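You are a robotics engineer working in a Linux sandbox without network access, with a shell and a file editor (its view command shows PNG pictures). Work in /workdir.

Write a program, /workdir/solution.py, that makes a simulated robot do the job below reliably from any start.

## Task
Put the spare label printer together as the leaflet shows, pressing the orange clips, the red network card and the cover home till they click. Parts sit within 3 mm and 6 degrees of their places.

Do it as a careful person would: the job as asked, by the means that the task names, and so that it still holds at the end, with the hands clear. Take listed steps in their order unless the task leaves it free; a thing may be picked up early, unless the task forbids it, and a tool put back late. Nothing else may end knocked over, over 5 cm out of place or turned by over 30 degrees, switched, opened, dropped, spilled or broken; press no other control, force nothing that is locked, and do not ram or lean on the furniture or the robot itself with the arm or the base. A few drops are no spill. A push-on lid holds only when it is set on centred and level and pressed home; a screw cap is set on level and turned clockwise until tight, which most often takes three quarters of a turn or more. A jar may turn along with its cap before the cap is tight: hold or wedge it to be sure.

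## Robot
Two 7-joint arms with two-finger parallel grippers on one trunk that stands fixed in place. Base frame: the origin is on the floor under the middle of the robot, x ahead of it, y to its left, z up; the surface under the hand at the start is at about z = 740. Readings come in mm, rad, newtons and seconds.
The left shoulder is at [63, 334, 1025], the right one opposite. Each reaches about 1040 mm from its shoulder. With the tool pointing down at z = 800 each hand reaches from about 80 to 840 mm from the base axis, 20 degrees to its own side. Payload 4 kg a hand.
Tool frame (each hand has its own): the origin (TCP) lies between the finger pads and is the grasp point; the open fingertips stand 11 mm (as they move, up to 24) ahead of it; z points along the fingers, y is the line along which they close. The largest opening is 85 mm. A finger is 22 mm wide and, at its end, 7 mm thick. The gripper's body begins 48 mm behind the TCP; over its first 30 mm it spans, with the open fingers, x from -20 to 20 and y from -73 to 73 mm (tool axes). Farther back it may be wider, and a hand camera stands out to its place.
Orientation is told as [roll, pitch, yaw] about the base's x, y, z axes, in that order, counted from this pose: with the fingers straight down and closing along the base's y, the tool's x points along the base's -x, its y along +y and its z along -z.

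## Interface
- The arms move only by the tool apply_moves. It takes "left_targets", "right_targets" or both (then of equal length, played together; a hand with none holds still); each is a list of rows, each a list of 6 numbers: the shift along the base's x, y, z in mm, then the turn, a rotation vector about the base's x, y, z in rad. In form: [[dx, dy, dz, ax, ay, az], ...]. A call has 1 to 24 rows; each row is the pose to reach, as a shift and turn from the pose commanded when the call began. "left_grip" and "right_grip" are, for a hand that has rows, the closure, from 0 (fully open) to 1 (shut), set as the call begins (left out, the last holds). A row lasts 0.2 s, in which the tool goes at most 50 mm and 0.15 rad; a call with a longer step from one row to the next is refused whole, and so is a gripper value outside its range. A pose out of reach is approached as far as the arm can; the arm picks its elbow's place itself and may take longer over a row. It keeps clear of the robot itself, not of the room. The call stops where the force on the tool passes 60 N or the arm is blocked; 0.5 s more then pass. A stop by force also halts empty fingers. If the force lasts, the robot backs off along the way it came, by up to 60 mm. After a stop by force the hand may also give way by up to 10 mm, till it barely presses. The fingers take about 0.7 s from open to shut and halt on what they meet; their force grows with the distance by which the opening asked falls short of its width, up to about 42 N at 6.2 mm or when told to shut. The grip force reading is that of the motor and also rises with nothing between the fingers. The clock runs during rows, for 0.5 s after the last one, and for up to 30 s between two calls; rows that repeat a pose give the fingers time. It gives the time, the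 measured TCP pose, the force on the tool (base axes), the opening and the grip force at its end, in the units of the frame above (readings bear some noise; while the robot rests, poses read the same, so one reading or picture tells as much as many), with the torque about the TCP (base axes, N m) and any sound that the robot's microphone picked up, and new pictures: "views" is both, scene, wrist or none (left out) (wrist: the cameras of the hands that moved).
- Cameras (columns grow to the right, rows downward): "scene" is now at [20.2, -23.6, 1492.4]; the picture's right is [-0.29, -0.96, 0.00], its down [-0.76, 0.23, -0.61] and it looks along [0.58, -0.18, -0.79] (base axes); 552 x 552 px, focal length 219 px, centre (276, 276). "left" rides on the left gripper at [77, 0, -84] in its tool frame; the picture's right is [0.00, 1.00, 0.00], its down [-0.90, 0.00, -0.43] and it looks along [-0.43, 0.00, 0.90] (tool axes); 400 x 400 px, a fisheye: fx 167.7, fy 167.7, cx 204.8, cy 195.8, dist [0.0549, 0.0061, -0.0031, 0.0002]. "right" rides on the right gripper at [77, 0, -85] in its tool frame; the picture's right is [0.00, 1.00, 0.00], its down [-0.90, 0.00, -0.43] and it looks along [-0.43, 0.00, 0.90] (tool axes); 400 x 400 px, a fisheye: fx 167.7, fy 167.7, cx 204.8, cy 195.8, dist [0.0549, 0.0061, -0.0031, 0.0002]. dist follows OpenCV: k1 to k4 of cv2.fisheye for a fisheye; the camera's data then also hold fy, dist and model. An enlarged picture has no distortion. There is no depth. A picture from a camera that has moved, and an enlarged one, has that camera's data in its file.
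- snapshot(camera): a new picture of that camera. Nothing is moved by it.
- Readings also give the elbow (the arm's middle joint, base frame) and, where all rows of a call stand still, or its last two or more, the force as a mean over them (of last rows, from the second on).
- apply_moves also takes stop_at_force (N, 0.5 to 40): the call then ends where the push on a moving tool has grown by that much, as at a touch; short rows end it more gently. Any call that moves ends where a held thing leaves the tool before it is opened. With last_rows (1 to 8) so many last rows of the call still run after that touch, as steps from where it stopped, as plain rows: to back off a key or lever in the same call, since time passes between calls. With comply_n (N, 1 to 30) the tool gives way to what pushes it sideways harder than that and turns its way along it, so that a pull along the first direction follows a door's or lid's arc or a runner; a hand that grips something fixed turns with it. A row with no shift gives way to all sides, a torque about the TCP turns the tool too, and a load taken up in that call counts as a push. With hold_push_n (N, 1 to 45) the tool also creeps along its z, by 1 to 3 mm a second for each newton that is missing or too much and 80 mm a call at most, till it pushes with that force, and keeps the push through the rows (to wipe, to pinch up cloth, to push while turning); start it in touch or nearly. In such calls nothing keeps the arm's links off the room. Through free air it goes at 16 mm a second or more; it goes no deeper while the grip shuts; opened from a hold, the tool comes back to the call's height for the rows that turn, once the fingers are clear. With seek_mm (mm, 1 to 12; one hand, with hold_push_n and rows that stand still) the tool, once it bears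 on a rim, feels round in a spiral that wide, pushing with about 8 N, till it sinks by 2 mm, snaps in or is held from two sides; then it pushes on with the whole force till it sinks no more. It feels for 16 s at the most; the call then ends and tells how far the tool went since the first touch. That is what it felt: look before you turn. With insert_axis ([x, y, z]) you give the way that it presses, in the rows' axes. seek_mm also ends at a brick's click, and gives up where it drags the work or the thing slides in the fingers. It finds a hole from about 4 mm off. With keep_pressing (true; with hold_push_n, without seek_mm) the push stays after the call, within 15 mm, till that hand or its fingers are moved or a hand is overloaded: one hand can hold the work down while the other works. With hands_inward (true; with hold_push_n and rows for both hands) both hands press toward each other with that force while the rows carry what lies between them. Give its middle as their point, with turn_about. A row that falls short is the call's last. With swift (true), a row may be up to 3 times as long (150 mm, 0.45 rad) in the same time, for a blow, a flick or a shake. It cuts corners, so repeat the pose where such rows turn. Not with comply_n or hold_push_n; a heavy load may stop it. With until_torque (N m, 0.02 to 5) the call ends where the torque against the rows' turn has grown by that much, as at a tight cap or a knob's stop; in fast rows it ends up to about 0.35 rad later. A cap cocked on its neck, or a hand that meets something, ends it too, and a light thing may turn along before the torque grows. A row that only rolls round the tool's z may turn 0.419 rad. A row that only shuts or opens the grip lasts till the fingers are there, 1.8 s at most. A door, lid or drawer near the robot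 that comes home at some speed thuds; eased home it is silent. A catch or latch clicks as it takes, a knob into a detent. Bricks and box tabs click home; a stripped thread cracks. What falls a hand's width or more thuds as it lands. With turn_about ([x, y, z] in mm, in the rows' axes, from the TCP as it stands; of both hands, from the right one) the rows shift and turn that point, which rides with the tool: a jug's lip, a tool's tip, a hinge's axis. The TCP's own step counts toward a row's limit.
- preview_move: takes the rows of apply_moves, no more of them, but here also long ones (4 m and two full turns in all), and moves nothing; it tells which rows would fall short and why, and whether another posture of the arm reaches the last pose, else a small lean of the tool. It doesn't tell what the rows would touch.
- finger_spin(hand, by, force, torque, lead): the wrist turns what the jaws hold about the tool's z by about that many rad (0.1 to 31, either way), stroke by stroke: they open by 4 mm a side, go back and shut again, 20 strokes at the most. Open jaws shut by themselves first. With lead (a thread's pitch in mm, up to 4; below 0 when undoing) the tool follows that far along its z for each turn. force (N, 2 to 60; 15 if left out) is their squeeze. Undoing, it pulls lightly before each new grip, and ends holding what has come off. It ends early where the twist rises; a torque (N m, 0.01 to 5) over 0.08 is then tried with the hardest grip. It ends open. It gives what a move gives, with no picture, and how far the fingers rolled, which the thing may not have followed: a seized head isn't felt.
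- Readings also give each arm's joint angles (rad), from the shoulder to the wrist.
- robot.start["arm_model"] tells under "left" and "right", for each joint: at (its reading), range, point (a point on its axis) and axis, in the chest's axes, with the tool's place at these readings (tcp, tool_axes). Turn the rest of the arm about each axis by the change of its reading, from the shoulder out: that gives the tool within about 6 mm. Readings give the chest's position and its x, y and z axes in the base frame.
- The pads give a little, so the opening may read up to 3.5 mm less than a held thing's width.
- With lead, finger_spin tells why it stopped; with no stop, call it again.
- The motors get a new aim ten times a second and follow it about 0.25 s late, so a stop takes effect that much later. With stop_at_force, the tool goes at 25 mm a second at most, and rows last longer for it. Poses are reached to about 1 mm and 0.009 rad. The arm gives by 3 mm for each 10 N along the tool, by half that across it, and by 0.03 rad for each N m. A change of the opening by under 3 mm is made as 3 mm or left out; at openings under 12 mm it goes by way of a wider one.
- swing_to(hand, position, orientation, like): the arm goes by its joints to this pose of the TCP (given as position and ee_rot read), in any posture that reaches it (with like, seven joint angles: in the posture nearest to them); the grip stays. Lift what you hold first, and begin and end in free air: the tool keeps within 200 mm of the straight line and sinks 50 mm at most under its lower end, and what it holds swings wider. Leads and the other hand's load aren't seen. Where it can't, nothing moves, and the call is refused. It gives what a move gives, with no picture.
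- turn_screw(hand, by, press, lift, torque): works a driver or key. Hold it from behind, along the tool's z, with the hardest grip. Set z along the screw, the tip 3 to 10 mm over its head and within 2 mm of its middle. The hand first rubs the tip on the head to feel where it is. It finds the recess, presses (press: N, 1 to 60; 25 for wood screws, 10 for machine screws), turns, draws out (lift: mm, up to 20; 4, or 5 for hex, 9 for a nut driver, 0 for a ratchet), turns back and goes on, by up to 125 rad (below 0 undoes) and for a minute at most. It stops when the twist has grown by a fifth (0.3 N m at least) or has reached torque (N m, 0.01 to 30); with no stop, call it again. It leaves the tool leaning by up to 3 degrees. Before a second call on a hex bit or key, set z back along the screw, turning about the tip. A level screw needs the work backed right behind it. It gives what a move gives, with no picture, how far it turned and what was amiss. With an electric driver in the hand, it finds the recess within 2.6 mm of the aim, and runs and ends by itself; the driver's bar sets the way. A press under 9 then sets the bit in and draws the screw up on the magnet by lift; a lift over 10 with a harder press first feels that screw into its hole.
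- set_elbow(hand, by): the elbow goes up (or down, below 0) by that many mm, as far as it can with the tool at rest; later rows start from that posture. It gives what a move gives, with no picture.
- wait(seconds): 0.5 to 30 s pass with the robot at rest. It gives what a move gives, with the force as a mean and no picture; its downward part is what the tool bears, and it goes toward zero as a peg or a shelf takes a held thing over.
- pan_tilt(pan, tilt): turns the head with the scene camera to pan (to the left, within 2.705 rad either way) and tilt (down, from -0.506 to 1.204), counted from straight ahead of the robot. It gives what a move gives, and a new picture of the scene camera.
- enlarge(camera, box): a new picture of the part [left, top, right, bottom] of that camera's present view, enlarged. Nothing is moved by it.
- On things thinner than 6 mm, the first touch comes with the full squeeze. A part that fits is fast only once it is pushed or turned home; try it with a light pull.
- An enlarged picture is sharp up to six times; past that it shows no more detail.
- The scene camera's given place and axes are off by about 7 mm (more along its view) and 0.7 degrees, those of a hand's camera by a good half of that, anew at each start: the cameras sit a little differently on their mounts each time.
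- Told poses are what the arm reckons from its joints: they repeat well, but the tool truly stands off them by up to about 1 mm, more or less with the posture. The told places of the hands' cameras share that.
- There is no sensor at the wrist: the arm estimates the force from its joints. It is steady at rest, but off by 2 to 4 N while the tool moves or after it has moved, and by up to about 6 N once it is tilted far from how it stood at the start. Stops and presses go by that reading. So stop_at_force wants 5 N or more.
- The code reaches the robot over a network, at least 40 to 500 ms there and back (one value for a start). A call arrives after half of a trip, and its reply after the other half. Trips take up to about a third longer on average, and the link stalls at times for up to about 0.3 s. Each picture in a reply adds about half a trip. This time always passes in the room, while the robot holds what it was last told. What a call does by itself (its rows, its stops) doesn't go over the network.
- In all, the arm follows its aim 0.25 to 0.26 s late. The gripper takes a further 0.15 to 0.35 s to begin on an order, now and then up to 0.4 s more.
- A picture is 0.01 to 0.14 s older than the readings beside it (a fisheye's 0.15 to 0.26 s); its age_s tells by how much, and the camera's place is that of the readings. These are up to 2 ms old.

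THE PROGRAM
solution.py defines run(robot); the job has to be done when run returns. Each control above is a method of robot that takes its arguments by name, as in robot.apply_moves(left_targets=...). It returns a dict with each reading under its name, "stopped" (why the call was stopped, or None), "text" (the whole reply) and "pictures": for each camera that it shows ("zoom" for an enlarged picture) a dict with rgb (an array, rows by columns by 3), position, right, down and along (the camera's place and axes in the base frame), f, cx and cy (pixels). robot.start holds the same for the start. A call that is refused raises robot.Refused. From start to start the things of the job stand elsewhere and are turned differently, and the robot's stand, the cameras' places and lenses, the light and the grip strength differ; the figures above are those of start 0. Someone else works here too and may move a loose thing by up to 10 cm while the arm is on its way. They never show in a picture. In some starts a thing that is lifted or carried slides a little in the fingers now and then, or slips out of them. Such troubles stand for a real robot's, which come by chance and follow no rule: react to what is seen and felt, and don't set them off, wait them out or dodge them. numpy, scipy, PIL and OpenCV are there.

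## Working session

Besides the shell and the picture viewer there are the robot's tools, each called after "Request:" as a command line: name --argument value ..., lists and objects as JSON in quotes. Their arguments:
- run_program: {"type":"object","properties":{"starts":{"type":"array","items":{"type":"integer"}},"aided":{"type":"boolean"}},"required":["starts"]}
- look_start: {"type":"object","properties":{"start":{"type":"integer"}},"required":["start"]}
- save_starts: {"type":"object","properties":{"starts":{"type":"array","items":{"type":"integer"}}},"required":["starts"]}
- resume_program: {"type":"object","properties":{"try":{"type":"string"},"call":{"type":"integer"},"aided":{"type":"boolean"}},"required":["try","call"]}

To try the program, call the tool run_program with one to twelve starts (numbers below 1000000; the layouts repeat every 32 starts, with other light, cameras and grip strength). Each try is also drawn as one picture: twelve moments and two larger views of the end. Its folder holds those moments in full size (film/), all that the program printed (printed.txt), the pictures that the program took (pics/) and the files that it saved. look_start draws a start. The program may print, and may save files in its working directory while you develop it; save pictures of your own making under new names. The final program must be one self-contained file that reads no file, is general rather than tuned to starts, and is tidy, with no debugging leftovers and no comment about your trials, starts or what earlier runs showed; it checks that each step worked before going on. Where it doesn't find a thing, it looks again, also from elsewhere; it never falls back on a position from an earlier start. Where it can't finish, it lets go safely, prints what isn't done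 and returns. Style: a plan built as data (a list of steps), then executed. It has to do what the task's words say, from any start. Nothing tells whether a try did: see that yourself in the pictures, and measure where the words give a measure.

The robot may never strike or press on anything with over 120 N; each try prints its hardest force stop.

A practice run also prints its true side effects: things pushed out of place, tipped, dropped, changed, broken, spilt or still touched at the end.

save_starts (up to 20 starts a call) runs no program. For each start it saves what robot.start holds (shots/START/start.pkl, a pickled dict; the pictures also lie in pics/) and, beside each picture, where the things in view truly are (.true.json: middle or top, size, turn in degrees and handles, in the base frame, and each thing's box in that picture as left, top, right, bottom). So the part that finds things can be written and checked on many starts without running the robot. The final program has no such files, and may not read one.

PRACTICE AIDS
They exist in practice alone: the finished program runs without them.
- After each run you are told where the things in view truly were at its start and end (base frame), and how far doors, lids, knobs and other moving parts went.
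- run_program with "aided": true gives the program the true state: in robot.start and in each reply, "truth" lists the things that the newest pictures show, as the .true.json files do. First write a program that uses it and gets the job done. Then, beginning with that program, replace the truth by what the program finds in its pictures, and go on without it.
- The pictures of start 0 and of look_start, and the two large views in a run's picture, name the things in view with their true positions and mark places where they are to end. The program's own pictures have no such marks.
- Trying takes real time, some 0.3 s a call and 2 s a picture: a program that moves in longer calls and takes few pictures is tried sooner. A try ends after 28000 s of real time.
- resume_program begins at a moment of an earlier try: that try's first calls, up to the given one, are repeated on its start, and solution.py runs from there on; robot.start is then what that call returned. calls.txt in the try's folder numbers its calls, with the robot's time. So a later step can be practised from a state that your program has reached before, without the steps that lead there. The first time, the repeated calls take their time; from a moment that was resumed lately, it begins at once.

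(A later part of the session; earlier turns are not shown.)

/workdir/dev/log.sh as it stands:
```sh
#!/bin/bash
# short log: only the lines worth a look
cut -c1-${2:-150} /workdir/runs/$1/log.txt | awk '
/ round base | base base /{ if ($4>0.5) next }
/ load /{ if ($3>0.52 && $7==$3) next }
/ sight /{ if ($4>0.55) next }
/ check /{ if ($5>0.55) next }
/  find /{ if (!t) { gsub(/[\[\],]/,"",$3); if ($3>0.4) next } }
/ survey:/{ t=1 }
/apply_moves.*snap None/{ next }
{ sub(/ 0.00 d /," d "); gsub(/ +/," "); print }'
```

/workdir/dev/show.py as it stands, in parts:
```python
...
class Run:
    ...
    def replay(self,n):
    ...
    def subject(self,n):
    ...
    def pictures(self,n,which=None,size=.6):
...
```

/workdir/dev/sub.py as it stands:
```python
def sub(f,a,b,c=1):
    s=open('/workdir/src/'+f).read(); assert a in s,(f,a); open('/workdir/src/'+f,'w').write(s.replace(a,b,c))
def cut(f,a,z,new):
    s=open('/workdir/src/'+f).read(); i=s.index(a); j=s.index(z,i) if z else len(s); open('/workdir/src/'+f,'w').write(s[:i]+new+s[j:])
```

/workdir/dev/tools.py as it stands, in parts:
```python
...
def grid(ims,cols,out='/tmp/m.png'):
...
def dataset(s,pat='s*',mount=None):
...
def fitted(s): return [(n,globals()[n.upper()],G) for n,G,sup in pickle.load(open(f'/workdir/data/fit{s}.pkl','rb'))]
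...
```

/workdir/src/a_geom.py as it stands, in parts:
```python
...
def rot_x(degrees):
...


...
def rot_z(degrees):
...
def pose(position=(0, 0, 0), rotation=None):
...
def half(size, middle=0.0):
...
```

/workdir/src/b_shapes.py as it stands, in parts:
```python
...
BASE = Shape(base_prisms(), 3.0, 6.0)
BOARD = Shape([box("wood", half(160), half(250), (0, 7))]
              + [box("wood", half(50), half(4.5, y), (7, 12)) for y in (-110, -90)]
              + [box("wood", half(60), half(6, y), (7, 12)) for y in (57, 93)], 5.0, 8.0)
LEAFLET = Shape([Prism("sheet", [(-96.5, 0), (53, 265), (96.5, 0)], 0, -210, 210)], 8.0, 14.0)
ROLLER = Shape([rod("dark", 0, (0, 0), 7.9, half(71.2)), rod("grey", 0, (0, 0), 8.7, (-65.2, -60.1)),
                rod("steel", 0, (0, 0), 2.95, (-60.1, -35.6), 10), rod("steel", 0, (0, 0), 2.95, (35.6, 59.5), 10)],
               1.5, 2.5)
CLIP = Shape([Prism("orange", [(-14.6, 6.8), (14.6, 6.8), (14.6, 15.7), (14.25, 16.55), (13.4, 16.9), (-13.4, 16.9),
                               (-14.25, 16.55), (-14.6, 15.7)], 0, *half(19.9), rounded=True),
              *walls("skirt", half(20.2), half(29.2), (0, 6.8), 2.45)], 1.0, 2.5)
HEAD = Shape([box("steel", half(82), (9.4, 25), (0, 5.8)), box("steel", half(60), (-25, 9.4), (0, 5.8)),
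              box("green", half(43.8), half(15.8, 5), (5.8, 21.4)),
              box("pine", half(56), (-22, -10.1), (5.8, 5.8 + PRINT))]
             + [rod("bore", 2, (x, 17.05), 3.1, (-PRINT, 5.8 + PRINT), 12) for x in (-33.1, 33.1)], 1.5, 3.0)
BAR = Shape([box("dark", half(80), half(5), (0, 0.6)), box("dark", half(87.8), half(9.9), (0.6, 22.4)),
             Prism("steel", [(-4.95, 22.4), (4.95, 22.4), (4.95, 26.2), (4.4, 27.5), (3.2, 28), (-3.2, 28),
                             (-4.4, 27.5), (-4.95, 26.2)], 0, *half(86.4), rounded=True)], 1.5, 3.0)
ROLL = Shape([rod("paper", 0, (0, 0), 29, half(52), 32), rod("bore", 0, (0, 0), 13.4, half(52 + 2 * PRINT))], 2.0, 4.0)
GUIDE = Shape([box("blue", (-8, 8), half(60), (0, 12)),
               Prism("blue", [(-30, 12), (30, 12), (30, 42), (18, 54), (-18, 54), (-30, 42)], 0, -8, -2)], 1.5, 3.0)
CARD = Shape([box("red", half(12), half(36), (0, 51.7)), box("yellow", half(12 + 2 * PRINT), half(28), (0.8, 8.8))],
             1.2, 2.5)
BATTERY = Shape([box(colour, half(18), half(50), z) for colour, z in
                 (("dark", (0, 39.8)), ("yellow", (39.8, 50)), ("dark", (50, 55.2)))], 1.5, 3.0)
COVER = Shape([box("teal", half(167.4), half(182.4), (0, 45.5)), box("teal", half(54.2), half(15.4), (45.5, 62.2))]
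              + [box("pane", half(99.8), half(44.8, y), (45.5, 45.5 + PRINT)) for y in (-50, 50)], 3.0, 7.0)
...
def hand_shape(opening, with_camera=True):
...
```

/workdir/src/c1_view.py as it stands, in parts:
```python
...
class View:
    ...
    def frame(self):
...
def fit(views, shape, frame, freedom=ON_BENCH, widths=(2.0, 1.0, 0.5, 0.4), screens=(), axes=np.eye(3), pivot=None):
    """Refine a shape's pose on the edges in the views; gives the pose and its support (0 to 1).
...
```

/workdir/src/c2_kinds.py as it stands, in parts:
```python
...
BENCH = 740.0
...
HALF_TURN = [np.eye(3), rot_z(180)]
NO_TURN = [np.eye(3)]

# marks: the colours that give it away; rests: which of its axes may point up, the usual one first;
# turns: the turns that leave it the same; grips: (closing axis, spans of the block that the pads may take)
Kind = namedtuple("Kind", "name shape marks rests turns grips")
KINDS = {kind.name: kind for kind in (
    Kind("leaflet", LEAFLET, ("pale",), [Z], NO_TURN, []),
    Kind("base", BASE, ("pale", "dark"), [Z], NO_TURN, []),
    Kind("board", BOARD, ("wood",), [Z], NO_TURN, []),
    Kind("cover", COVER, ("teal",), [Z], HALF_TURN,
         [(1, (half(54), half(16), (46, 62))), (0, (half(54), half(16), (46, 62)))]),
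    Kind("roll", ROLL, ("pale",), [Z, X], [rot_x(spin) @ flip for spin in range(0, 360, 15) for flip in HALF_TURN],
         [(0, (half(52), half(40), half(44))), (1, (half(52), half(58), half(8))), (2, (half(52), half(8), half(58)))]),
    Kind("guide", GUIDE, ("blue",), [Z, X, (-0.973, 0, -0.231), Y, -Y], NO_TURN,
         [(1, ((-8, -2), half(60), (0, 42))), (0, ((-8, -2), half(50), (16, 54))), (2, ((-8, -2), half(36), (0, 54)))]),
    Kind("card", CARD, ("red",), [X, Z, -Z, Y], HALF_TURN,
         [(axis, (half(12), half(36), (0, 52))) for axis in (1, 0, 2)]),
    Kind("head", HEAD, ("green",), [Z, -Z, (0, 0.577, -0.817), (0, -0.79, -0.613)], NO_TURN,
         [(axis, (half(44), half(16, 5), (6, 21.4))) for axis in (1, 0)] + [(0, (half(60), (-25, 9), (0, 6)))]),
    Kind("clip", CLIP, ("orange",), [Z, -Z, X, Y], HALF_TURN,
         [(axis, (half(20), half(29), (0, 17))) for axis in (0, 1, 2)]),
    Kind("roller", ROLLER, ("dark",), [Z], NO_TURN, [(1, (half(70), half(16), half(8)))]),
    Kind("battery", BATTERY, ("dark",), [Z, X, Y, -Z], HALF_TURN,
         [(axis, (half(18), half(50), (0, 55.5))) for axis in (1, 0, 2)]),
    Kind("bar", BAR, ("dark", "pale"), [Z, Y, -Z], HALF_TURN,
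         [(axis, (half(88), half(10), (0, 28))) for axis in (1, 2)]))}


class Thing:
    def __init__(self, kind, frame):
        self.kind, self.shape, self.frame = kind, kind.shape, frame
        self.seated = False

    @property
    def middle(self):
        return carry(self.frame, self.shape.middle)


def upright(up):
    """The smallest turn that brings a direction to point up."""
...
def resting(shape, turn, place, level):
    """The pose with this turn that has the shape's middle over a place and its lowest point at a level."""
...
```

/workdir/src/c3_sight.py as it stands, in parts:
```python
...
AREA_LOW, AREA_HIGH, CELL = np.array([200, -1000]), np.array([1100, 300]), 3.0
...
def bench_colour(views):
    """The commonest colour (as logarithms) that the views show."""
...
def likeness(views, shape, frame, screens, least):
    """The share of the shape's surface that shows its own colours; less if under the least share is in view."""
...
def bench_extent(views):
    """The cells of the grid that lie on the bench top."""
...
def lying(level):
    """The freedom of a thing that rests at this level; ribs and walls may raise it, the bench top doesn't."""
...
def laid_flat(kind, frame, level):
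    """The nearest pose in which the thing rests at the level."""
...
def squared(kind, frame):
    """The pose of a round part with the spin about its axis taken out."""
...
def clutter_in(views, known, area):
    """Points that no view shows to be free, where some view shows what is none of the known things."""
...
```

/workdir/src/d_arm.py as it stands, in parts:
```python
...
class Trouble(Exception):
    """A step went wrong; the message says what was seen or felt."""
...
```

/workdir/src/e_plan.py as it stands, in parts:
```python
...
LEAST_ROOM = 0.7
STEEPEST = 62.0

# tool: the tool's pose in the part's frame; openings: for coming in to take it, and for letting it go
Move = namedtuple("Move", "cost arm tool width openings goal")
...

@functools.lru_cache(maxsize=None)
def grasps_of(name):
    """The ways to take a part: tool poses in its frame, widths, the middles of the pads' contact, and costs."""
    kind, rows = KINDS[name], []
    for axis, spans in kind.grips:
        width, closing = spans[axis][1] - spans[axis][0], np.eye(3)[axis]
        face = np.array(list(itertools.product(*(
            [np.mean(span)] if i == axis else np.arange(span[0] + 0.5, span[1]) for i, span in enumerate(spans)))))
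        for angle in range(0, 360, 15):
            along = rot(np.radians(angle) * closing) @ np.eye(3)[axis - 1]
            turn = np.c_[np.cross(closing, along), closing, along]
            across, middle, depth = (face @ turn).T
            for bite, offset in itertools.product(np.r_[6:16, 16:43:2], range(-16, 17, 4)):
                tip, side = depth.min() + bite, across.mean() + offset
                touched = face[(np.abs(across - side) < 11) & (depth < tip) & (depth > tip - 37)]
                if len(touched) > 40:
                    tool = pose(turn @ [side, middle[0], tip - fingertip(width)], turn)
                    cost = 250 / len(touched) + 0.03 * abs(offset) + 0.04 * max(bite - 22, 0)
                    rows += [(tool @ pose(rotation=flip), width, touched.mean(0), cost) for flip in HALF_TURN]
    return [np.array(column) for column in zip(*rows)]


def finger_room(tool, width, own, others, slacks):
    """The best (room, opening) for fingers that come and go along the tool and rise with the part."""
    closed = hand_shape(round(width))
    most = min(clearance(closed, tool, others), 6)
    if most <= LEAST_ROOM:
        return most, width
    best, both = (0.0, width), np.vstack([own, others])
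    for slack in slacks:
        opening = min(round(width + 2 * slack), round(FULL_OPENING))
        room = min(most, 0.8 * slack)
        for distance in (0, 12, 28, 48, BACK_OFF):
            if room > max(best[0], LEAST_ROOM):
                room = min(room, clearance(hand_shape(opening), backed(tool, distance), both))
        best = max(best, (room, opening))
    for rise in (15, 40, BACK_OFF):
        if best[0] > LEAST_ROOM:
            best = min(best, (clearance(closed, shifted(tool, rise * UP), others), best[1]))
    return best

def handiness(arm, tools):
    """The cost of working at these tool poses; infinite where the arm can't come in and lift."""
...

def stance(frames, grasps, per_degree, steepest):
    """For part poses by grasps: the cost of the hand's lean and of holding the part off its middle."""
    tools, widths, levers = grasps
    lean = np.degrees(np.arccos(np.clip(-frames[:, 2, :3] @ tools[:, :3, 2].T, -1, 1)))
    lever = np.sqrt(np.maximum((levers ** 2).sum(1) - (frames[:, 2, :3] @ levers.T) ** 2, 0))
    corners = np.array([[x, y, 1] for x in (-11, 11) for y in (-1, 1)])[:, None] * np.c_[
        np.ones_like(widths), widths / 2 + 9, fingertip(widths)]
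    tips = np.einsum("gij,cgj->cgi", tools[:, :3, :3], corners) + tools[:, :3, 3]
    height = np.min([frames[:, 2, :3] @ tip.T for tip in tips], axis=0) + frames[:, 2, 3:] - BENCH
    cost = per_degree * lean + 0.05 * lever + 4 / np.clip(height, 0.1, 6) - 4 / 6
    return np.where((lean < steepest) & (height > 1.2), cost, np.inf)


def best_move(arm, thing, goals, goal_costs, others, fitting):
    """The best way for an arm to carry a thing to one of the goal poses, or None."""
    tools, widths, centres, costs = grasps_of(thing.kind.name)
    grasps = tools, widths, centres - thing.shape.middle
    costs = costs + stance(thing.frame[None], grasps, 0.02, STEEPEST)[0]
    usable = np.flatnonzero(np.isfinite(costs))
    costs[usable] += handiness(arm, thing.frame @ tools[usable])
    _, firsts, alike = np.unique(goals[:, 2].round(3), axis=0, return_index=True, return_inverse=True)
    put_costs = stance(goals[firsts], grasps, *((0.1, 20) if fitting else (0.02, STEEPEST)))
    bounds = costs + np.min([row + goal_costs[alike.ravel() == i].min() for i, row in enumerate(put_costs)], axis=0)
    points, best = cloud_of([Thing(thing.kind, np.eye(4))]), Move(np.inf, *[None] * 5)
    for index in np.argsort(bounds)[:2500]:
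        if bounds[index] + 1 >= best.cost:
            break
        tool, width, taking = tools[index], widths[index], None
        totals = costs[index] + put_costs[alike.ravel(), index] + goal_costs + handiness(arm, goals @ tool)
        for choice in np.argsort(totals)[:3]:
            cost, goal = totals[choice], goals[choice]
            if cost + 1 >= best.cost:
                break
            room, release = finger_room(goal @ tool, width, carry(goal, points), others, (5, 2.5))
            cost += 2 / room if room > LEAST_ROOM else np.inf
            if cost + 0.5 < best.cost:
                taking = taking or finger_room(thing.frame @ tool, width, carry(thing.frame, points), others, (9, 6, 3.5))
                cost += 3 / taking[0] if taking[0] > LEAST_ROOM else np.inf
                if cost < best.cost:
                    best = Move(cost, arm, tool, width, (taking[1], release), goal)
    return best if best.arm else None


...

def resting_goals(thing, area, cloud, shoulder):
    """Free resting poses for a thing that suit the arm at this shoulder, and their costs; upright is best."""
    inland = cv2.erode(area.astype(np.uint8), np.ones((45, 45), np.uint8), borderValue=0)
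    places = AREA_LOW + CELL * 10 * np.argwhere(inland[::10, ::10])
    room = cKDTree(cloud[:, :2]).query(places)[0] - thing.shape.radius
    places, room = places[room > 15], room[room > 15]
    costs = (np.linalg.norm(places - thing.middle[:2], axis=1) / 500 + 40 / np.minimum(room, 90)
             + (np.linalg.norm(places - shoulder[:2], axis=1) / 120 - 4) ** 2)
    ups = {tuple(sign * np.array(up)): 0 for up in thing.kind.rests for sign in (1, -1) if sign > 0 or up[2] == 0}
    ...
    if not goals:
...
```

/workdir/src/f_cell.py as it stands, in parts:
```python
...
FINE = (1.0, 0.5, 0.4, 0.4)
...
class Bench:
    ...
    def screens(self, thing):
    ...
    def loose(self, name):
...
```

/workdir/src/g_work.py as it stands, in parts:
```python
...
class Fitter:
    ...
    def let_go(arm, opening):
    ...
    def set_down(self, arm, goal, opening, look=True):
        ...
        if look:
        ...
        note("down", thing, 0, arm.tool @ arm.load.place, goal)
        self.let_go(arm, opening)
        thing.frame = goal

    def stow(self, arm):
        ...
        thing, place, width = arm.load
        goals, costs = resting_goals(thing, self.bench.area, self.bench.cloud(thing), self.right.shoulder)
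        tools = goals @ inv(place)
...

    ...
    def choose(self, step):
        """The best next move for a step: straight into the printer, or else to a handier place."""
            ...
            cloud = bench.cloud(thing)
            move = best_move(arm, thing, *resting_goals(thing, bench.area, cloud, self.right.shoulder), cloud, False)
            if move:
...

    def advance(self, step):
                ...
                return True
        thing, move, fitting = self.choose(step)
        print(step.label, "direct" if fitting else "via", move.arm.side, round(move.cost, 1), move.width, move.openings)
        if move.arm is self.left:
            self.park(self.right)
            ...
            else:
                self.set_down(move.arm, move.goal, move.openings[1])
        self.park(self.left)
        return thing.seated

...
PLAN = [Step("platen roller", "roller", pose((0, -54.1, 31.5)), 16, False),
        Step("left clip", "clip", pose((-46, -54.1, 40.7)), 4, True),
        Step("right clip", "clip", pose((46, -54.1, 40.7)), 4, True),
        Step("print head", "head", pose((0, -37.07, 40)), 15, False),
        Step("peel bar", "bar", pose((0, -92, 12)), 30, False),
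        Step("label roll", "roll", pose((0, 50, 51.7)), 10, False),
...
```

```bash
cd /workdir; rm -rf /tmp/src_bak2; cp -r src /tmp/src_bak2; cat > /tmp/ed.py <<'EOF'
exec(open('/workdir/dev/sub.py').read())
cut('c2_kinds.py','# marks: the colours','class Thing:','''# marks: the colours that give it away; rests: which of its axes may point up, the usual one first;
# turns: the turns that leave it the same; grips: (closing axis, spans of the block that the pads may take);
# leans: slants at which it may be let go, to tip over into a rest
Kind = namedtuple("Kind", "name shape marks rests turns grips leans", defaults=([],))
KINDS = {kind.name: kind for kind in (
    Kind("leaflet", LEAFLET, ("pale",), [Z], NO_TURN, []),
    Kind("base", BASE, ("pale", "dark"), [Z], NO_TURN, []),
    Kind("board", BOARD, ("wood",), [Z], NO_TURN, []),
    Kind("cover", COVER, ("teal",), [Z], HALF_TURN, [(axis, (half(54), half(16), (46, 62))) for axis in (1, 0)]),
    Kind("roll", ROLL, ("pale",), [Z, X], [rot_x(spin) @ flip for spin in range(0, 360, 15) for flip in HALF_TURN],
         [(0, (half(52), half(40), half(44))), (1, (half(52), half(58), half(8))),
          (2, (half(52), half(8), half(58)))]),
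    Kind("guide", GUIDE, ("blue",), [Z, X, (-0.973, 0, -0.231), Y, -Y], NO_TURN,
         [(1, ((-8, -2), half(60), (0, 42))), (1, (half(16), half(60), (0, 12))),
          (0, ((-8, -2), half(50), (16, 54))), (2, ((-8, -2), half(36), (0, 54)))]),
    Kind("card", CARD, ("red",), [X, Z, -Z, Y], HALF_TURN,
         [(axis, (half(12), half(36), (0, 52))) for axis in (1, 0, 2)]),
    Kind("head", HEAD, ("green",), [Z, -Z, (0, 0.577, -0.817), (0, -0.79, -0.613)], NO_TURN,
         [(axis, (half(44), half(16, 5), (6, 21.4))) for axis in (1, 0)] + [(0, (half(60), (-25, 9), (0, 6)))],
         [(0, -0.707, 0.707), (0, -0.866, 0.5)]),
    Kind("clip", CLIP, ("orange",), [Z, -Z, X, Y], HALF_TURN,
         [(axis, (half(20), half(29), (0, 17))) for axis in (0, 1, 2)]),
    Kind("roller", ROLLER, ("dark",), [Z], NO_TURN, [(1, (half(70), half(16), half(8)))]),
    Kind("battery", BATTERY, ("dark",), [Z, X, Y, -Z], HALF_TURN,
         [(axis, (half(18), half(50), (0, 55.5))) for axis in (1, 0, 2)]),
    Kind("bar", BAR, ("dark", "pale"), [Z, Y, -Z], HALF_TURN,
         [(axis, (half(88), half(10), (0, 28))) for axis in (1, 2)]))}


''')
sub('c2_kinds.py','        self.seated = False\n','        self.seated, self.left_poses = False, []\n')
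sub('e_plan.py','STEEPEST = 62.0\n','STEEPEST = 62.0\nRELAY_COST = 8.0\n')
cut('e_plan.py','def stance(','def best_move','''def stance(kind, frames, per_degree=0.02, steepest=STEEPEST):
    """For part poses by grasps: the cost of the hand's lean, of its nearness to the bench, and of the lever."""
    tools, widths, centres, _ = grasps_of(kind.name)
    levers, heights = centres - kind.shape.middle, np.einsum("fi,gij->fgj", frames[:, 2], tools)
    lean = np.degrees(np.arccos(np.clip(-heights[..., 2], -1, 1)))
    lever = np.sqrt(np.maximum((levers ** 2).sum(1) - (frames[:, 2, :3] @ levers.T) ** 2, 0))
    room = heights[..., 3] - BENCH
    for width in np.unique(widths):
        corners = hand_shape(round(width)).corners
        room[:, widths == width] += [(row @ corners.T).min(1) for row in heights[:, widths == width, :3]]
    cost = per_degree * lean + 0.05 * lever + 4 / np.clip(room, 0.1, 6) - 4 / 6
    return np.where((lean < steepest) & (room > 1.2), cost, np.inf)


''')
sub('e_plan.py','''    tools, widths, centres, costs = grasps_of(thing.kind.name)
    grasps = tools, widths, centres - thing.shape.middle
    costs = costs + stance(thing.frame[None], grasps, 0.02, STEEPEST)[0]
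''','''    tools, widths, _, costs = grasps_of(thing.kind.name)
    costs = costs + stance(thing.kind, thing.frame[None])[0]
''')
sub('e_plan.py','put_costs = stance(goals[firsts], grasps, *((0.1, 20) if fitting else (0.02, STEEPEST)))','put_costs = stance(thing.kind, goals[firsts], *(0.1, 20) * fitting)')
cut('e_plan.py','def resting_goals',None,'''@functools.lru_cache(maxsize=None)
def ways_on(name):
    """Each way to set a part down, as: its pose when let go and once at rest, grasps to go on with, and their costs.

    The costs are those of all the moves that remain until the part is held upright.
    """
    kind = KINDS[name]
    tools, _, _, costs = grasps_of(name)
    ups = [*kind.rests, *kind.leans] + [-up for up in kind.rests if up[2] == 0 and len(kind.turns) > 1]
    downs = np.array([resting(kind.shape, upright(np.array(up)), (0, 0), BENCH) for up in ups])
    rests = np.array([laid_flat(kind, frame, BENCH) for frame in downs])
    putting, taking = stance(kind, downs), costs + stance(kind, rests)
    onward = fitting = stance(kind, pose((0, 0, BENCH + 40))[None], 0.1, 20)[0]
    for _ in range(3):
        onward = np.minimum(fitting, RELAY_COST + (putting + (taking + onward).min(1, keepdims=True)).min(0))
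    ways = []
    for down, rest, totals in zip(downs, rests, taking + onward):
        order = np.argsort(totals)[:max(np.isfinite(totals).sum(), 1)]
        chosen = order[np.unique(tools[order, :3, :3].round(2) + 0.0, axis=0, return_index=True)[1]]
        ways.append((down, rest, tools[chosen], totals[chosen]))
    return ways


def resting_goals(thing, area, cloud, arm):
    """Free poses in which to leave a thing for this arm to go on with, and their costs."""
    inland = cv2.erode(area.astype(np.uint8), np.ones((45, 45), np.uint8), borderValue=0)
    places = AREA_LOW + CELL * 10 * np.argwhere(inland[::10, ::10])
    room = cKDTree(cloud[:, :2]).query(places)[0] - thing.shape.radius
    places, room = places[room > 15], room[room > 15]
    if not len(places):
        raise Trouble("the bench has no free place")
    costs = (np.linalg.norm(places - thing.middle[:2], axis=1) / 500 + 40 / np.minimum(room, 90)
             + (np.linalg.norm(places - arm.shoulder[:2], axis=1) / 120 - 4) ** 2)
    chosen = np.argsort(costs)[:20]
    spots = np.array([pose(np.r_[places[i], 0], rot_z(yaw)) for i in chosen for yaw in range(0, 360, 30)])
    goals, totals = [], []
    for down, rest, tools, onward in ways_on(thing.kind.name):
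        handy = handiness(arm, (spots[:, None] @ rest @ tools).reshape(-1, 4, 4)).reshape(len(spots), -1)
        repeats = sum(np.einsum("gij,ij->g", (spots @ rest)[:, :3, :3], left[:3, :3]) > 2.8
                      for left in thing.left_poses + [thing.frame])
        goals.append(spots @ down)
        totals.append(np.repeat(costs[chosen], 12) + np.minimum((handy + onward).min(1), 60) + RELAY_COST * repeats)
    return np.vstack(goals), np.hstack(totals)


''')
sub('g_work.py','self.bench.cloud(thing), self.right.shoulder)','self.bench.cloud(thing), self.right)')
sub('g_work.py','cloud, self.right.shoulder), cloud','cloud, self.right), cloud')
sub('g_work.py','''        self.let_go(arm, opening)
        thing.frame = goal
''','''        self.let_go(arm, opening)
        thing.frame = laid_flat(thing.kind, goal, BENCH)
''')
sub('g_work.py','''            else:
                self.set_down(move.arm, move.goal, move.openings[1])
''','''            else:
                thing.left_poses.append(lay)
                self.set_down(move.arm, move.goal, move.openings[1])
''')
sub('g_work.py','''        thing, move, fitting = self.choose(step)
''','''        thing, move, fitting = self.choose(step)
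        lay = thing.frame
''')
EOF
python3 /tmp/ed.py
cat > dev/plan_test.py <<'EOF'
exec(open('/workdir/dev/tools.py').read())
class Rb: Refused=RuntimeError
def scene(s):
    r=Rb(); r.start=pickle.load(open(f'/workdir/shots/{s}/start.pkl','rb')); F=Fitter(r,PLAN); b=F.bench
    V=dataset(s,'s*'); c=bench_colour(V)
    for v in V: v.bench=c
    b.area=bench_extent(V)
    b.things=[Thing(KINDS[n],squared(KINDS[n],G)) for n,sh,G in fitted(s)]
    b.base=next(t for t in b.things if t.kind.name=='base')
    b.clutter=clutter_in(V,b.things,b.area)
    return F
def desc(m,th):
    a=th.frame@m.tool; b=m.goal@m.tool
    ln=lambda T:round(np.degrees(np.arccos(np.clip(-T[2,2],-1,1))))
    return f"{m.arm.side[0]} c{m.cost:.0f} w{m.width:.0f} {ln(a)}/{ln(b)} ->{np.round(m.goal[2,:3],1).tolist()}"
def chain(F,step,th):
    line=[]; keep=F.bench.loose; F.bench.loose=lambda n:[th]; ok=False
    for k in range(6):
        try: t,m,fit_=F.choose(step)
        except Trouble as e: line.append('NONE'); break
        line.append(desc(m,t))
        if fit_: ok=True; break
        t.left_poses.append(t.frame); t.frame=laid_flat(t.kind,m.goal,BENCH)
    F.bench.loose=keep; th.left_poses=[]
    return ok,line
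if __name__=='__main__':
    s=int(sys.argv[1]); F=scene(s); b=F.bench; rng=np.random.default_rng(s); only=sys.argv[2:]
    for step in PLAN:
        th=b.loose(step.kind)[0]
        if (not only or step.kind in only) and step.label not in('left clip',):
            cloud=b.cloud(th); tree=cKDTree(cloud[:,:2]); orig=th.frame
            for up in th.kind.rests:
                for _ in range(2000):
                    p=(orig[:2,3]+b.base.frame[:2,3])/2+rng.normal(0,80,2); c=((p-AREA_LOW)/CELL).astype(int)
                    if tree.query(p)[0]>th.shape.radius+15 and 0<=c[0]<300 and 0<=c[1]<433 and b.area[tuple(c)]: break
                th.frame=resting(th.shape,rot_z(rng.uniform(0,360))@upright(np.array(up)),p,BENCH); t0=time.time()
                ok,line=chain(F,step,th)
                print('  ' if ok else '!!',step.kind,np.round(up,1).tolist(),f'{time.time()-t0:.0f}s',' | '.join(line),flush=True)
        th.frame=b.base.frame@step.place; th.seated=True
EOF
export OMP_NUM_THREADS=1 OPENBLAS_NUM_THREADS=1; time python3 dev/plan_test.py 4
```

```text
   roller [0.0, 0.0, 1.0] 0s r c3 w16 0/0 ->[-0.0, -0.0, 1.0]
   clip [0.0, 0.0, 1.0] 2s r c3 w29 0/0 ->[-0.0, -0.0, 1.0]
   clip [-0.0, -0.0, -1.0] 2s r c20 w20 30/60 ->[0.0, 1.0, 0.0] | r c7 w20 45/45 ->[0.0, 0.0, 1.0] | r c2 w20 0/0 ->[0.0, 0.0, 1.0]
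   clip [1.0, 0.0, 0.0] 2s r c10 w29 30/60 ->[0.0, 0.0, 1.0] | r c2 w20 0/0 ->[0.0, 0.0, 1.0]
   clip [0.0, 1.0, 0.0] 1s r c17 w17 15/15 ->[0.0, 1.0, 0.0] | r c7 w20 60/30 ->[0.0, 0.0, 1.0] | r c2 w20 0/0 ->[0.0, 0.0, 1.0]
   head [0.0, 0.0, 1.0] 2s r c3 w16 0/0 ->[-0.0, -0.0, 1.0]
   head [-0.0, -0.0, -1.0] 1s r c14 w60 60/60 ->[0.0, -0.9, 0.5] | r c3 w16 0/0 ->[-0.0, -0.0, 1.0]
   head [0.0, 0.6, -0.8] 4s r c20 w60 35/52 ->[0.0, -0.8, -0.6] | r c7 w60 23/45 ->[0.0, -0.9, 0.5] | r c3 w16 0/0 ->[-0.0, -0.0, 1.0]
   head [0.0, -0.8, -0.6] 2s r c7 w60 23/45 ->[0.0, -0.9, 0.5] | r c3 w16 0/0 ->[-0.0, -0.0, 1.0]
   bar [0.0, 0.0, 1.0] 1s r c2 w10 0/0 ->[-0.0, -0.0, 1.0]
!! bar [0.0, 1.0, 0.0] 1s r c65 w28 0/0 ->[0.0, 1.0, 0.0] | r c65 w28 0/0 ->[0.0, 1.0, 0.0] | r c65 w28 0/0 ->[0.0, 1.0, 0.0] | r c65 w28 0/0 ->[0.0, 1.0, 0.0] | r c65 w28 0/0 ->[0.0, 1.0, 0.0] | r c65 w28 0/0 ->[0.0, 1.0, 0.0]
!! bar [-0.0, -0.0, -1.0] 1s r c63 w10 0/0 ->[0.0, 0.0, -1.0] | r c62 w10 0/0 ->[0.0, 0.0, -1.0] | r c62 w10 0/0 ->[0.0, 0.0, -1.0] | r c62 w10 0/0 ->[0.0, 0.0, -1.0] | r c62 w10 0/0 ->[0.0, 0.0, -1.0] | r c62 w10 0/0 ->[0.0, 0.0, -1.0]
   roll [0.0, 0.0, 1.0] 1s r c4 w52 60/0 ->[-0.0, -0.9, 0.5]
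   roll [1.0, 0.0, 0.0] 3s r c6 w58 30/60 ->[0.0, 0.0, 1.0] | r c2 w52 0/0 ->[0.0, 0.0, 1.0]
   guide [0.0, 0.0, 1.0] 8s r c6 w60 0/0 ->[0.0, 0.0, 1.0]
   guide [1.0, 0.0, 0.0] 10s r c26 w60 0/0 ->[1.0, 0.0, 0.0] | r c15 w60 30/60 ->[0.0, 0.0, 1.0] | r c6 w60 0/0 ->[0.0, 0.0, 1.0]
   guide [-1.0, 0.0, -0.2] 8s r c11 w60 58/45 ->[0.0, 0.0, 1.0] | r c6 w60 0/0 ->[0.0, 0.0, 1.0]
   guide [0.0, 1.0, 0.0] 5s r c7 w6 45/45 ->[0.0, 0.0, 1.0] | r c6 w60 0/0 ->[0.0, 0.0, 1.0]
   guide [-0.0, -1.0, -0.0] 5s r c8 w6 30/60 ->[0.0, 0.0, 1.0] | r c6 w60 0/0 ->[0.0, 0.0, 1.0]
   guide [0.0, 0.0, 1.0] 8s r c6 w60 0/0 ->[-0.0, -0.0, 1.0]
!! guide [1.0, 0.0, 0.0] 1s NONE
   guide [-1.0, 0.0, -0.2] 8s r c21 w60 13/13 ->[-1.0, 0.0, -0.2] | r c9 w60 43/60 ->[0.0, 0.0, 1.0] | r c6 w60 0/0 ->[-0.0, -0.0, 1.0]
   guide [0.0, 1.0, 0.0] 7s r c16 w6 0/0 ->[0.0, 1.0, 0.0] | r c7 w6 45/45 ->[0.0, 0.0, 1.0] | r c6 w60 0/0 ->[-0.0, -0.0, 1.0]
   guide [-0.0, -1.0, -0.0] 5s r c7 w6 30/60 ->[0.0, 0.0, 1.0] | r c6 w60 0/0 ->[-0.0, -0.0, 1.0]
   card [1.0, 0.0, 0.0] 2s r c9 w36 30/60 ->[0.0, 0.0, 1.0] | r c2 w36 0/0 ->[0.0, 0.0, 1.0]
   card [0.0, 0.0, 1.0] 1s r c2 w36 0/0 ->[0.0, 0.0, 1.0]
   card [-0.0, -0.0, -1.0] 1s r c18 w12 30/60 ->[0.0, 1.0, 0.0] | r c6 w12 30/60 ->[0.0, 0.0, 1.0] | r c2 w36 0/0 ->[-0.0, -0.0, 1.0]
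   card [0.0, 1.0, 0.0] 2s r c14 w12 0/0 ->[0.0, 1.0, 0.0] | r c6 w12 30/60 ->[0.0, 0.0, 1.0] | r c2 w36 0/0 ->[0.0, 0.0, 1.0]
   battery [0.0, 0.0, 1.0] 1s r c2 w50 0/0 ->[0.0, 0.0, 1.0]
   battery [1.0, 0.0, 0.0] 3s r c7 w50 30/60 ->[0.0, 0.0, 1.0] | r c2 w50 0/0 ->[-0.0, -0.0, 1.0]
   battery [0.0, 1.0, 0.0] 1s r c14 w18 0/0 ->[0.0, 1.0, 0.0] | r c6 w18 45/45 ->[0.0, 0.0, 1.0] | r c2 w50 0/0 ->[-0.0, -0.0, 1.0]
   battery [-0.0, -0.0, -1.0] 1s r c18 w18 30/60 ->[0.0, -1.0, 0.0] | r c6 w18 45/45 ->[0.0, 0.0, 1.0] | r c2 w50 0/0 ->[-0.0, -0.0, 1.0]
   cover [0.0, 0.0, 1.0] 1s r c2 w16 0/0 ->[-0.0, -0.0, 1.0]
real	1m43.544s
user	1m41.576s
sys	0m0.549s
```

```bash
cd /workdir; cat > /tmp/ed.py <<'EOF'
exec(open('/workdir/dev/sub.py').read())
sub('c2_kinds.py','("dark", "pale"), [Z, Y, -Z], HALF_TURN','("dark", "pale"), [Z, Y, X], HALF_TURN')
EOF
python3 /tmp/ed.py; sed -i "s/print('  ' if ok else '!!',step.kind,np.round(up,1).tolist(),/print('  ' if ok else '!!',step.kind,np.round(up,1).tolist(),np.round(p).astype(int).tolist(),/" dev/plan_test.py
export OMP_NUM_THREADS=1 OPENBLAS_NUM_THREADS=1; (python3 dev/plan_test.py 4 bar guide > /tmp/o1 &  python3 dev/plan_test.py 7 bar guide > /tmp/o2; wait); cat /tmp/o1 /tmp/o2
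```

```text
   bar [0.0, 0.0, 1.0] [528, 68] 1s r c2 w10 0/0 ->[-0.0, -0.0, 1.0]
   bar [0.0, 1.0, 0.0] [547, 52] 2s r c23 w28 30/60 ->[1.0, 0.0, 0.0] | r c7 w10 30/60 ->[0.0, 0.0, 1.0] | r c2 w10 0/0 ->[-0.0, -0.0, 1.0]
   bar [1.0, 0.0, 0.0] [553, 36] 1s r c15 w10 0/0 ->[1.0, 0.0, 0.0] | r c6 w10 60/30 ->[0.0, 0.0, 1.0] | r c2 w10 0/0 ->[-0.0, -0.0, 1.0]
   guide [0.0, 0.0, 1.0] [521, -292] 6s r c6 w60 0/0 ->[0.0, 0.0, 1.0]
   guide [1.0, 0.0, 0.0] [463, -163] 8s r c15 w60 30/60 ->[0.0, 0.0, 1.0] | r c6 w60 0/0 ->[0.0, 0.0, 1.0]
   guide [-1.0, 0.0, -0.2] [423, -219] 7s r c19 w60 2/2 ->[-1.0, 0.0, -0.2] | r c10 w60 43/60 ->[0.0, 0.0, 1.0] | r c6 w60 0/0 ->[0.0, 0.0, 1.0]
   guide [0.0, 1.0, 0.0] [534, -166] 5s r c9 w6 30/60 ->[0.0, 0.0, 1.0] | r c6 w60 0/0 ->[0.0, 0.0, 1.0]
   guide [-0.0, -1.0, -0.0] [527, -153] 5s r c7 w6 45/45 ->[0.0, 0.0, 1.0] | r c6 w60 0/0 ->[0.0, 0.0, 1.0]
   guide [0.0, 0.0, 1.0] [464, 7] 5s r c6 w60 0/0 ->[-0.0, -0.0, 1.0]
   guide [1.0, 0.0, 0.0] [525, -144] 8s r c15 w60 30/60 ->[0.0, 0.0, 1.0] | r c6 w60 0/0 ->[-0.0, -0.0, 1.0]
   guide [-1.0, 0.0, -0.2] [846, 59] 6s l c10 w60 43/60 ->[0.0, 0.0, 1.0] | r c6 w60 0/0 ->[-0.0, -0.0, 1.0]
   guide [0.0, 1.0, 0.0] [627, 107] 6s r c8 w6 30/60 ->[0.0, 0.0, 1.0] | r c6 w60 0/0 ->[-0.0, -0.0, 1.0]
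   guide [-0.0, -1.0, -0.0] [909, -3] 7s r c20 w54 45/45 ->[0.0, -1.0, 0.0] | r c7 w6 30/60 ->[0.0, 0.0, 1.0] | r c6 w60 0/0 ->[-0.0, -0.0, 1.0]
   bar [0.0, 0.0, 1.0] [624, -206] 1s r c2 w10 0/0 ->[-0.0, 0.0, 1.0]
   bar [0.0, 1.0, 0.0] [649, -203] 2s r c24 w28 30/60 ->[1.0, 0.0, 0.0] | r c7 w10 30/60 ->[0.0, 0.0, 1.0] | r c2 w10 0/0 ->[-0.0, 0.0, 1.0]
   bar [1.0, 0.0, 0.0] [566, -205] 1s r c6 w10 60/30 ->[0.0, 0.0, 1.0] | r c2 w10 0/0 ->[-0.0, 0.0, 1.0]
   guide [0.0, 0.0, 1.0] [408, -156] 8s r c6 w60 0/0 ->[0.0, -0.0, 1.0]
   guide [1.0, 0.0, 0.0] [542, -192] 8s r c26 w60 0/0 ->[1.0, 0.0, 0.0] | r c15 w60 30/60 ->[0.0, 0.0, 1.0] | r c6 w60 0/0 ->[0.0, -0.0, 1.0]
   guide [-1.0, 0.0, -0.2] [355, -222] 9s r c10 w60 43/60 ->[0.0, 0.0, 1.0] | r c6 w60 0/0 ->[0.0, -0.0, 1.0]
   guide [0.0, 1.0, 0.0] [464, -178] 6s r c7 w6 45/45 ->[0.0, 0.0, 1.0] | r c6 w60 0/0 ->[0.0, -0.0, 1.0]
   guide [-0.0, -1.0, -0.0] [295, -240] 6s r c18 w6 15/15 ->[0.0, -1.0, 0.0] | r c7 w6 45/45 ->[0.0, 0.0, 1.0] | r c6 w60 0/0 ->[0.0, -0.0, 1.0]
   guide [0.0, 0.0, 1.0] [293, -174] 2s r c7 w60 0/0 ->[-0.0, 0.0, 1.0]
   guide [1.0, 0.0, 0.0] [571, -215] 10s r c15 w60 30/60 ->[0.0, 0.0, 1.0] | r c6 w60 0/0 ->[-0.0, 0.0, 1.0]
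   guide [-1.0, 0.0, -0.2] [408, -6] 9s r c10 w60 43/60 ->[0.0, 0.0, 1.0] | r c6 w60 0/0 ->[-0.0, 0.0, 1.0]
   guide [0.0, 1.0, 0.0] [535, -200] 7s r c16 w6 0/0 ->[0.0, 1.0, 0.0] | r c7 w6 45/45 ->[0.0, 0.0, 1.0] | r c6 w60 0/0 ->[-0.0, 0.0, 1.0]
   guide [-0.0, -1.0, -0.0] [553, -211] 6s r c7 w6 30/60 ->[0.0, 0.0, 1.0] | r c6 w60 0/0 ->[-0.0, 0.0, 1.0]
```

```bash
cd /workdir; cat > /tmp/t1.py <<'EOF'
__name__='x'; exec(open('/workdir/dev/plan_test.py').read())
s=int(sys.argv[1]); F=scene(s); b=F.bench; rng=np.random.default_rng(s)
for step in PLAN[:7]:
    th=b.loose(step.kind)[0]; th.frame=b.base.frame@step.place; th.seated=True
step=PLAN[7]; th=b.loose('guide')[0]; cloud=b.cloud(th); tree=cKDTree(cloud[:,:2]); orig=th.frame
for n in range(25):
    for _ in range(2000):
        p=(orig[:2,3]+b.base.frame[:2,3])/2+rng.normal(0,110,2); c=((p-AREA_LOW)/CELL).astype(int)
        if tree.query(p)[0]>th.shape.radius+5 and 0<=c[0]<300 and 0<=c[1]<433 and b.area[tuple(c)]: break
    th.frame=resting(th.shape,rot_z(rng.uniform(0,360))@upright(X),p,BENCH); t0=time.time()
    out=[]
    for arm in (F.right,F.left):
        m=best_move(arm,th,*resting_goals(th,b.area,cloud,F.right),cloud,False)
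        out.append(desc(m,th) if m else 'NONE')
        if m: break
    print(np.round(p),round(tree.query(p)[0]),round(np.linalg.norm(p-F.right.shoulder[:2])),f'{time.time()-t0:.0f}s',out,flush=True)
EOF
export OMP_NUM_THREADS=1 OPENBLAS_NUM_THREADS=1; (python3 /tmp/t1.py 4 > /tmp/o1 &  python3 /tmp/t1.py 9 > /tmp/o2; wait); cat /tmp/o1 /tmp/o2 | grep -v 'c1[0-9] w60 30/60'
```

```text
[882. -45.] 53 869 2s ['r c29 w60 30/30 ->[1.0, 0.0, 0.0]']
[686.  46.] 72 730 0s ['r c27 w60 0/0 ->[1.0, 0.0, 0.0]']
[554.  34.] 77 613 0s ['r c26 w60 0/0 ->[1.0, 0.0, 0.0]']
[560. 109.] 55 665 0s ['r c26 w60 0/0 ->[1.0, 0.0, 0.0]']
[569.  87.] 78 657 0s ['r c26 w60 0/0 ->[1.0, 0.0, 0.0]']
[786. 150.] 78 870 0s ['r c30 w60 45/45 ->[1.0, 0.0, 0.0]']
[543.  31.] 79 603 0s ['r c26 w60 0/0 ->[1.0, 0.0, 0.0]']
[511.  65.] 109 599 0s ['r c26 w60 0/0 ->[1.0, 0.0, 0.0]']
[704. 131.] 79 791 0s ['r c29 w60 30/30 ->[1.0, 0.0, 0.0]']
[818.  68.] 78 856 0s ['r c29 w60 30/30 ->[1.0, 0.0, 0.0]']
[687.  92.] 94 756 0s ['r c29 w60 30/30 ->[1.0, 0.0, 0.0]']
[ 371. -166.] 99 352 0s ['r c26 w60 0/0 ->[1.0, 0.0, 0.0]']
[602.  28.] 65 650 0s ['r c26 w60 0/0 ->[1.0, 0.0, 0.0]']
[646.  31.] 62 688 0s ['r c26 w60 0/0 ->[1.0, 0.0, 0.0]']
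[734.  86.] 106 792 0s ['r c28 w60 15/15 ->[1.0, 0.0, 0.0]']
[893. -46.] 62 880 1s ['NONE', 'l c30 w60 45/45 ->[1.0, 0.0, 0.0]']
[763.  55.] 72 802 0s ['r c29 w60 30/30 ->[1.0, 0.0, 0.0]']
[988.  40.] 119 998 1s ['NONE', 'l c31 w60 45/45 ->[1.0, 0.0, 0.0]']
[ 773. -210.] 49 723 1s ['r c27 w60 0/0 ->[1.0, 0.0, 0.0]']
[895. -61.] 49 877 6s ['NONE', 'l c33 w60 60/60 ->[1.0, 0.0, 0.0]']
[ 755. -224.] 62 703 1s ['r c27 w60 0/0 ->[1.0, 0.0, 0.0]']
[736.  47.] 50 774 1s ['r c28 w60 15/15 ->[1.0, 0.0, 0.0]']
[ 735. -283.] 50 677 1s ['r c27 w60 0/0 ->[1.0, 0.0, 0.0]']
[867. -59.] 51 851 3s ['NONE', 'NONE']
[ 739. -263.] 53 682 2s ['r c28 w60 0/0 ->[1.0, 0.0, 0.0]']
[ 737. -327.] 52 677 1s ['r c27 w60 0/0 ->[1.0, 0.0, 0.0]']
[ 413. -282.] 64 356 0s ['r c26 w60 0/0 ->[1.0, 0.0, 0.0]']
[896. -59.] 52 878 6s ['NONE', 'l c34 w60 60/60 ->[1.0, 0.0, 0.0]']
[662.  46.] 58 710 0s ['r c26 w60 0/0 ->[1.0, 0.0, 0.0]']
[ 755. -278.] 70 697 0s ['r c27 w60 0/0 ->[1.0, 0.0, 0.0]']
[ 736. -238.] 49 682 15s ['r c37 w54 15/15 ->[1.0, 0.0, 0.0]']
[ 753. -268.] 67 695 1s ['r c27 w60 0/0 ->[1.0, 0.0, 0.0]']
[869.  41.] 96 890 0s ['NONE', 'NONE']
[ 767. -350.] 59 707 0s ['r c27 w60 0/0 ->[1.0, 0.0, 0.0]']
[865.  14.] 89 876 0s ['r c29 w60 30/30 ->[1.0, 0.0, 0.0]']
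```

```bash
cd /workdir; for s in 1 3 4 5; do tail -n 12 runs/020_start$s/printed.txt; done; dev/log.sh 020_start1 | grep -n -A6 "slipped\|no longer"| cut -c1-200
```

```text
print head: the head slipped out of the fingers
print head: the head slipped out of the fingers
network card: the card slipped out of the fingers
battery: the battery slipped out of the fingers
The printer is put together.
(cut) [1319 s real, 668 in calls]
left clip: the fingers shut to 0 mm on the clip
The printer is put together. [1167 s real, 525 in calls]
right guide: the guide slipped out of the fingers
Not done: right guide, network card, battery, cover [1206 s real, 578 in calls]
The printer is put together. [1124 s real, 483 in calls]
14:print head: the head slipped out of the fingers
15- 29 calibrate base 0.62 d [0.0, -0.1, -0.0] a [0.0, 0.0, 0.0]
16- find head [0.6]
17- 29 survey: [('head', [448, -329, 751], [0.0, -0.0, 1.0])] 14 19709
18-print head direct right 2.7 16.0 (34, 26)
19- 32 load 0.50 0.53 0.56 head 0.50 d [0.1, 0.0, 0.0] a [0.0, 0.1, 0.3]
20- ! apply_moves 533.8 None stopped in row 4 (right hand): the held thing left the tool; the commanded pose is now the measured one
21:print head: the head slipped out of the fingers
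22- 33 calibrate base 0.62 d [-0.1, 0.0, 0.0] a [0.0, 0.0, 0.0]
23- find head [0.55]
24- 33 survey: [('head', [453, -312, 751], [0.0, -0.0, 1.0])] 14 19726
25-print head direct right 2.7 16.0 (34, 26)
26- 40 in head d [0.3, 0.2, 0.5] a [0.1, -0.3, 0.2]
27-peel bar direct right 2.0 10.0 (28, 20)
--
41:network card: the card slipped out of the fingers
42- 77 calibrate base 0.66 d [0.1, -0.0, -0.0] a [0.0, 0.0, 0.0]
43- find card [0.66, 0.11]
44- 77 survey: [('card', [489, 60, 746], [1.0, -0.0, 0.0])] 14 20299
45-network card via right 8.7 52.0 (70, 62)
46- 81 load 0.55 0.72 0.89 card 0.72 d [0.1, -0.2, 2.1] a [0.0, 0.4, 0.1]
47- 81 down card d [-0.5, 0.3, 0.4] a [0.1, 0.0, 0.1]
--
58:battery: the battery slipped out of the fingers
59- 101 calibrate base 0.65 d [0.1, 0.0, -0.0] a [0.0, 0.0, 0.0]
60- find battery [0.44]
61- 101 survey: [('battery', [570, -494, 768], [0.0, 0.0, 1.0])] 14 19570
62-battery direct right 1.8 50.0 (68, 60)
63- 108 in battery d [-0.2, -0.2, 0.4] a [-0.0, -0.2, 0.2]
64-cover direct right 4.2 54.0 (72, 64)
```

```bash
cd /workdir; export OMP_NUM_THREADS=1; cat > /tmp/t2.py <<'EOF'
__name__='x'; exec(open('/workdir/dev/show.py').read())
ims=[]
for name in ('020_start5','020_start6','020_start7'):
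    r=Run(name)
    for n,c in r.cases.items():
        if c['fn']=='sight' and c['before'][r.subject(n)][0]=='bar':
            b,args,res=r.replay(n); th=args[0]; V=args[1]
            f,sup=fit(V,th.shape,th.frame,lying(740),FINE,b.screens(th))
            print(name,n,round(sup,2),round(likeness(V,th.shape,f,b.screens(th),0.3),2))
            if len(V)==2: ims+=r.pictures(n,size=.6); ims.append(cv2.resize(V[-1].rgb,None,fx=1.2,fy=1.2))
grid(ims,2)
EOF
python3 /tmp/t2.py
```

```text
020_start5 34 0.42 0.89
020_start5 35 0.41 0.9
020_start6 34 0.57 0.93
020_start6 35 0.61 0.91
020_start7 34 0.73 0.92
020_start7 35 0.73 0.91
```

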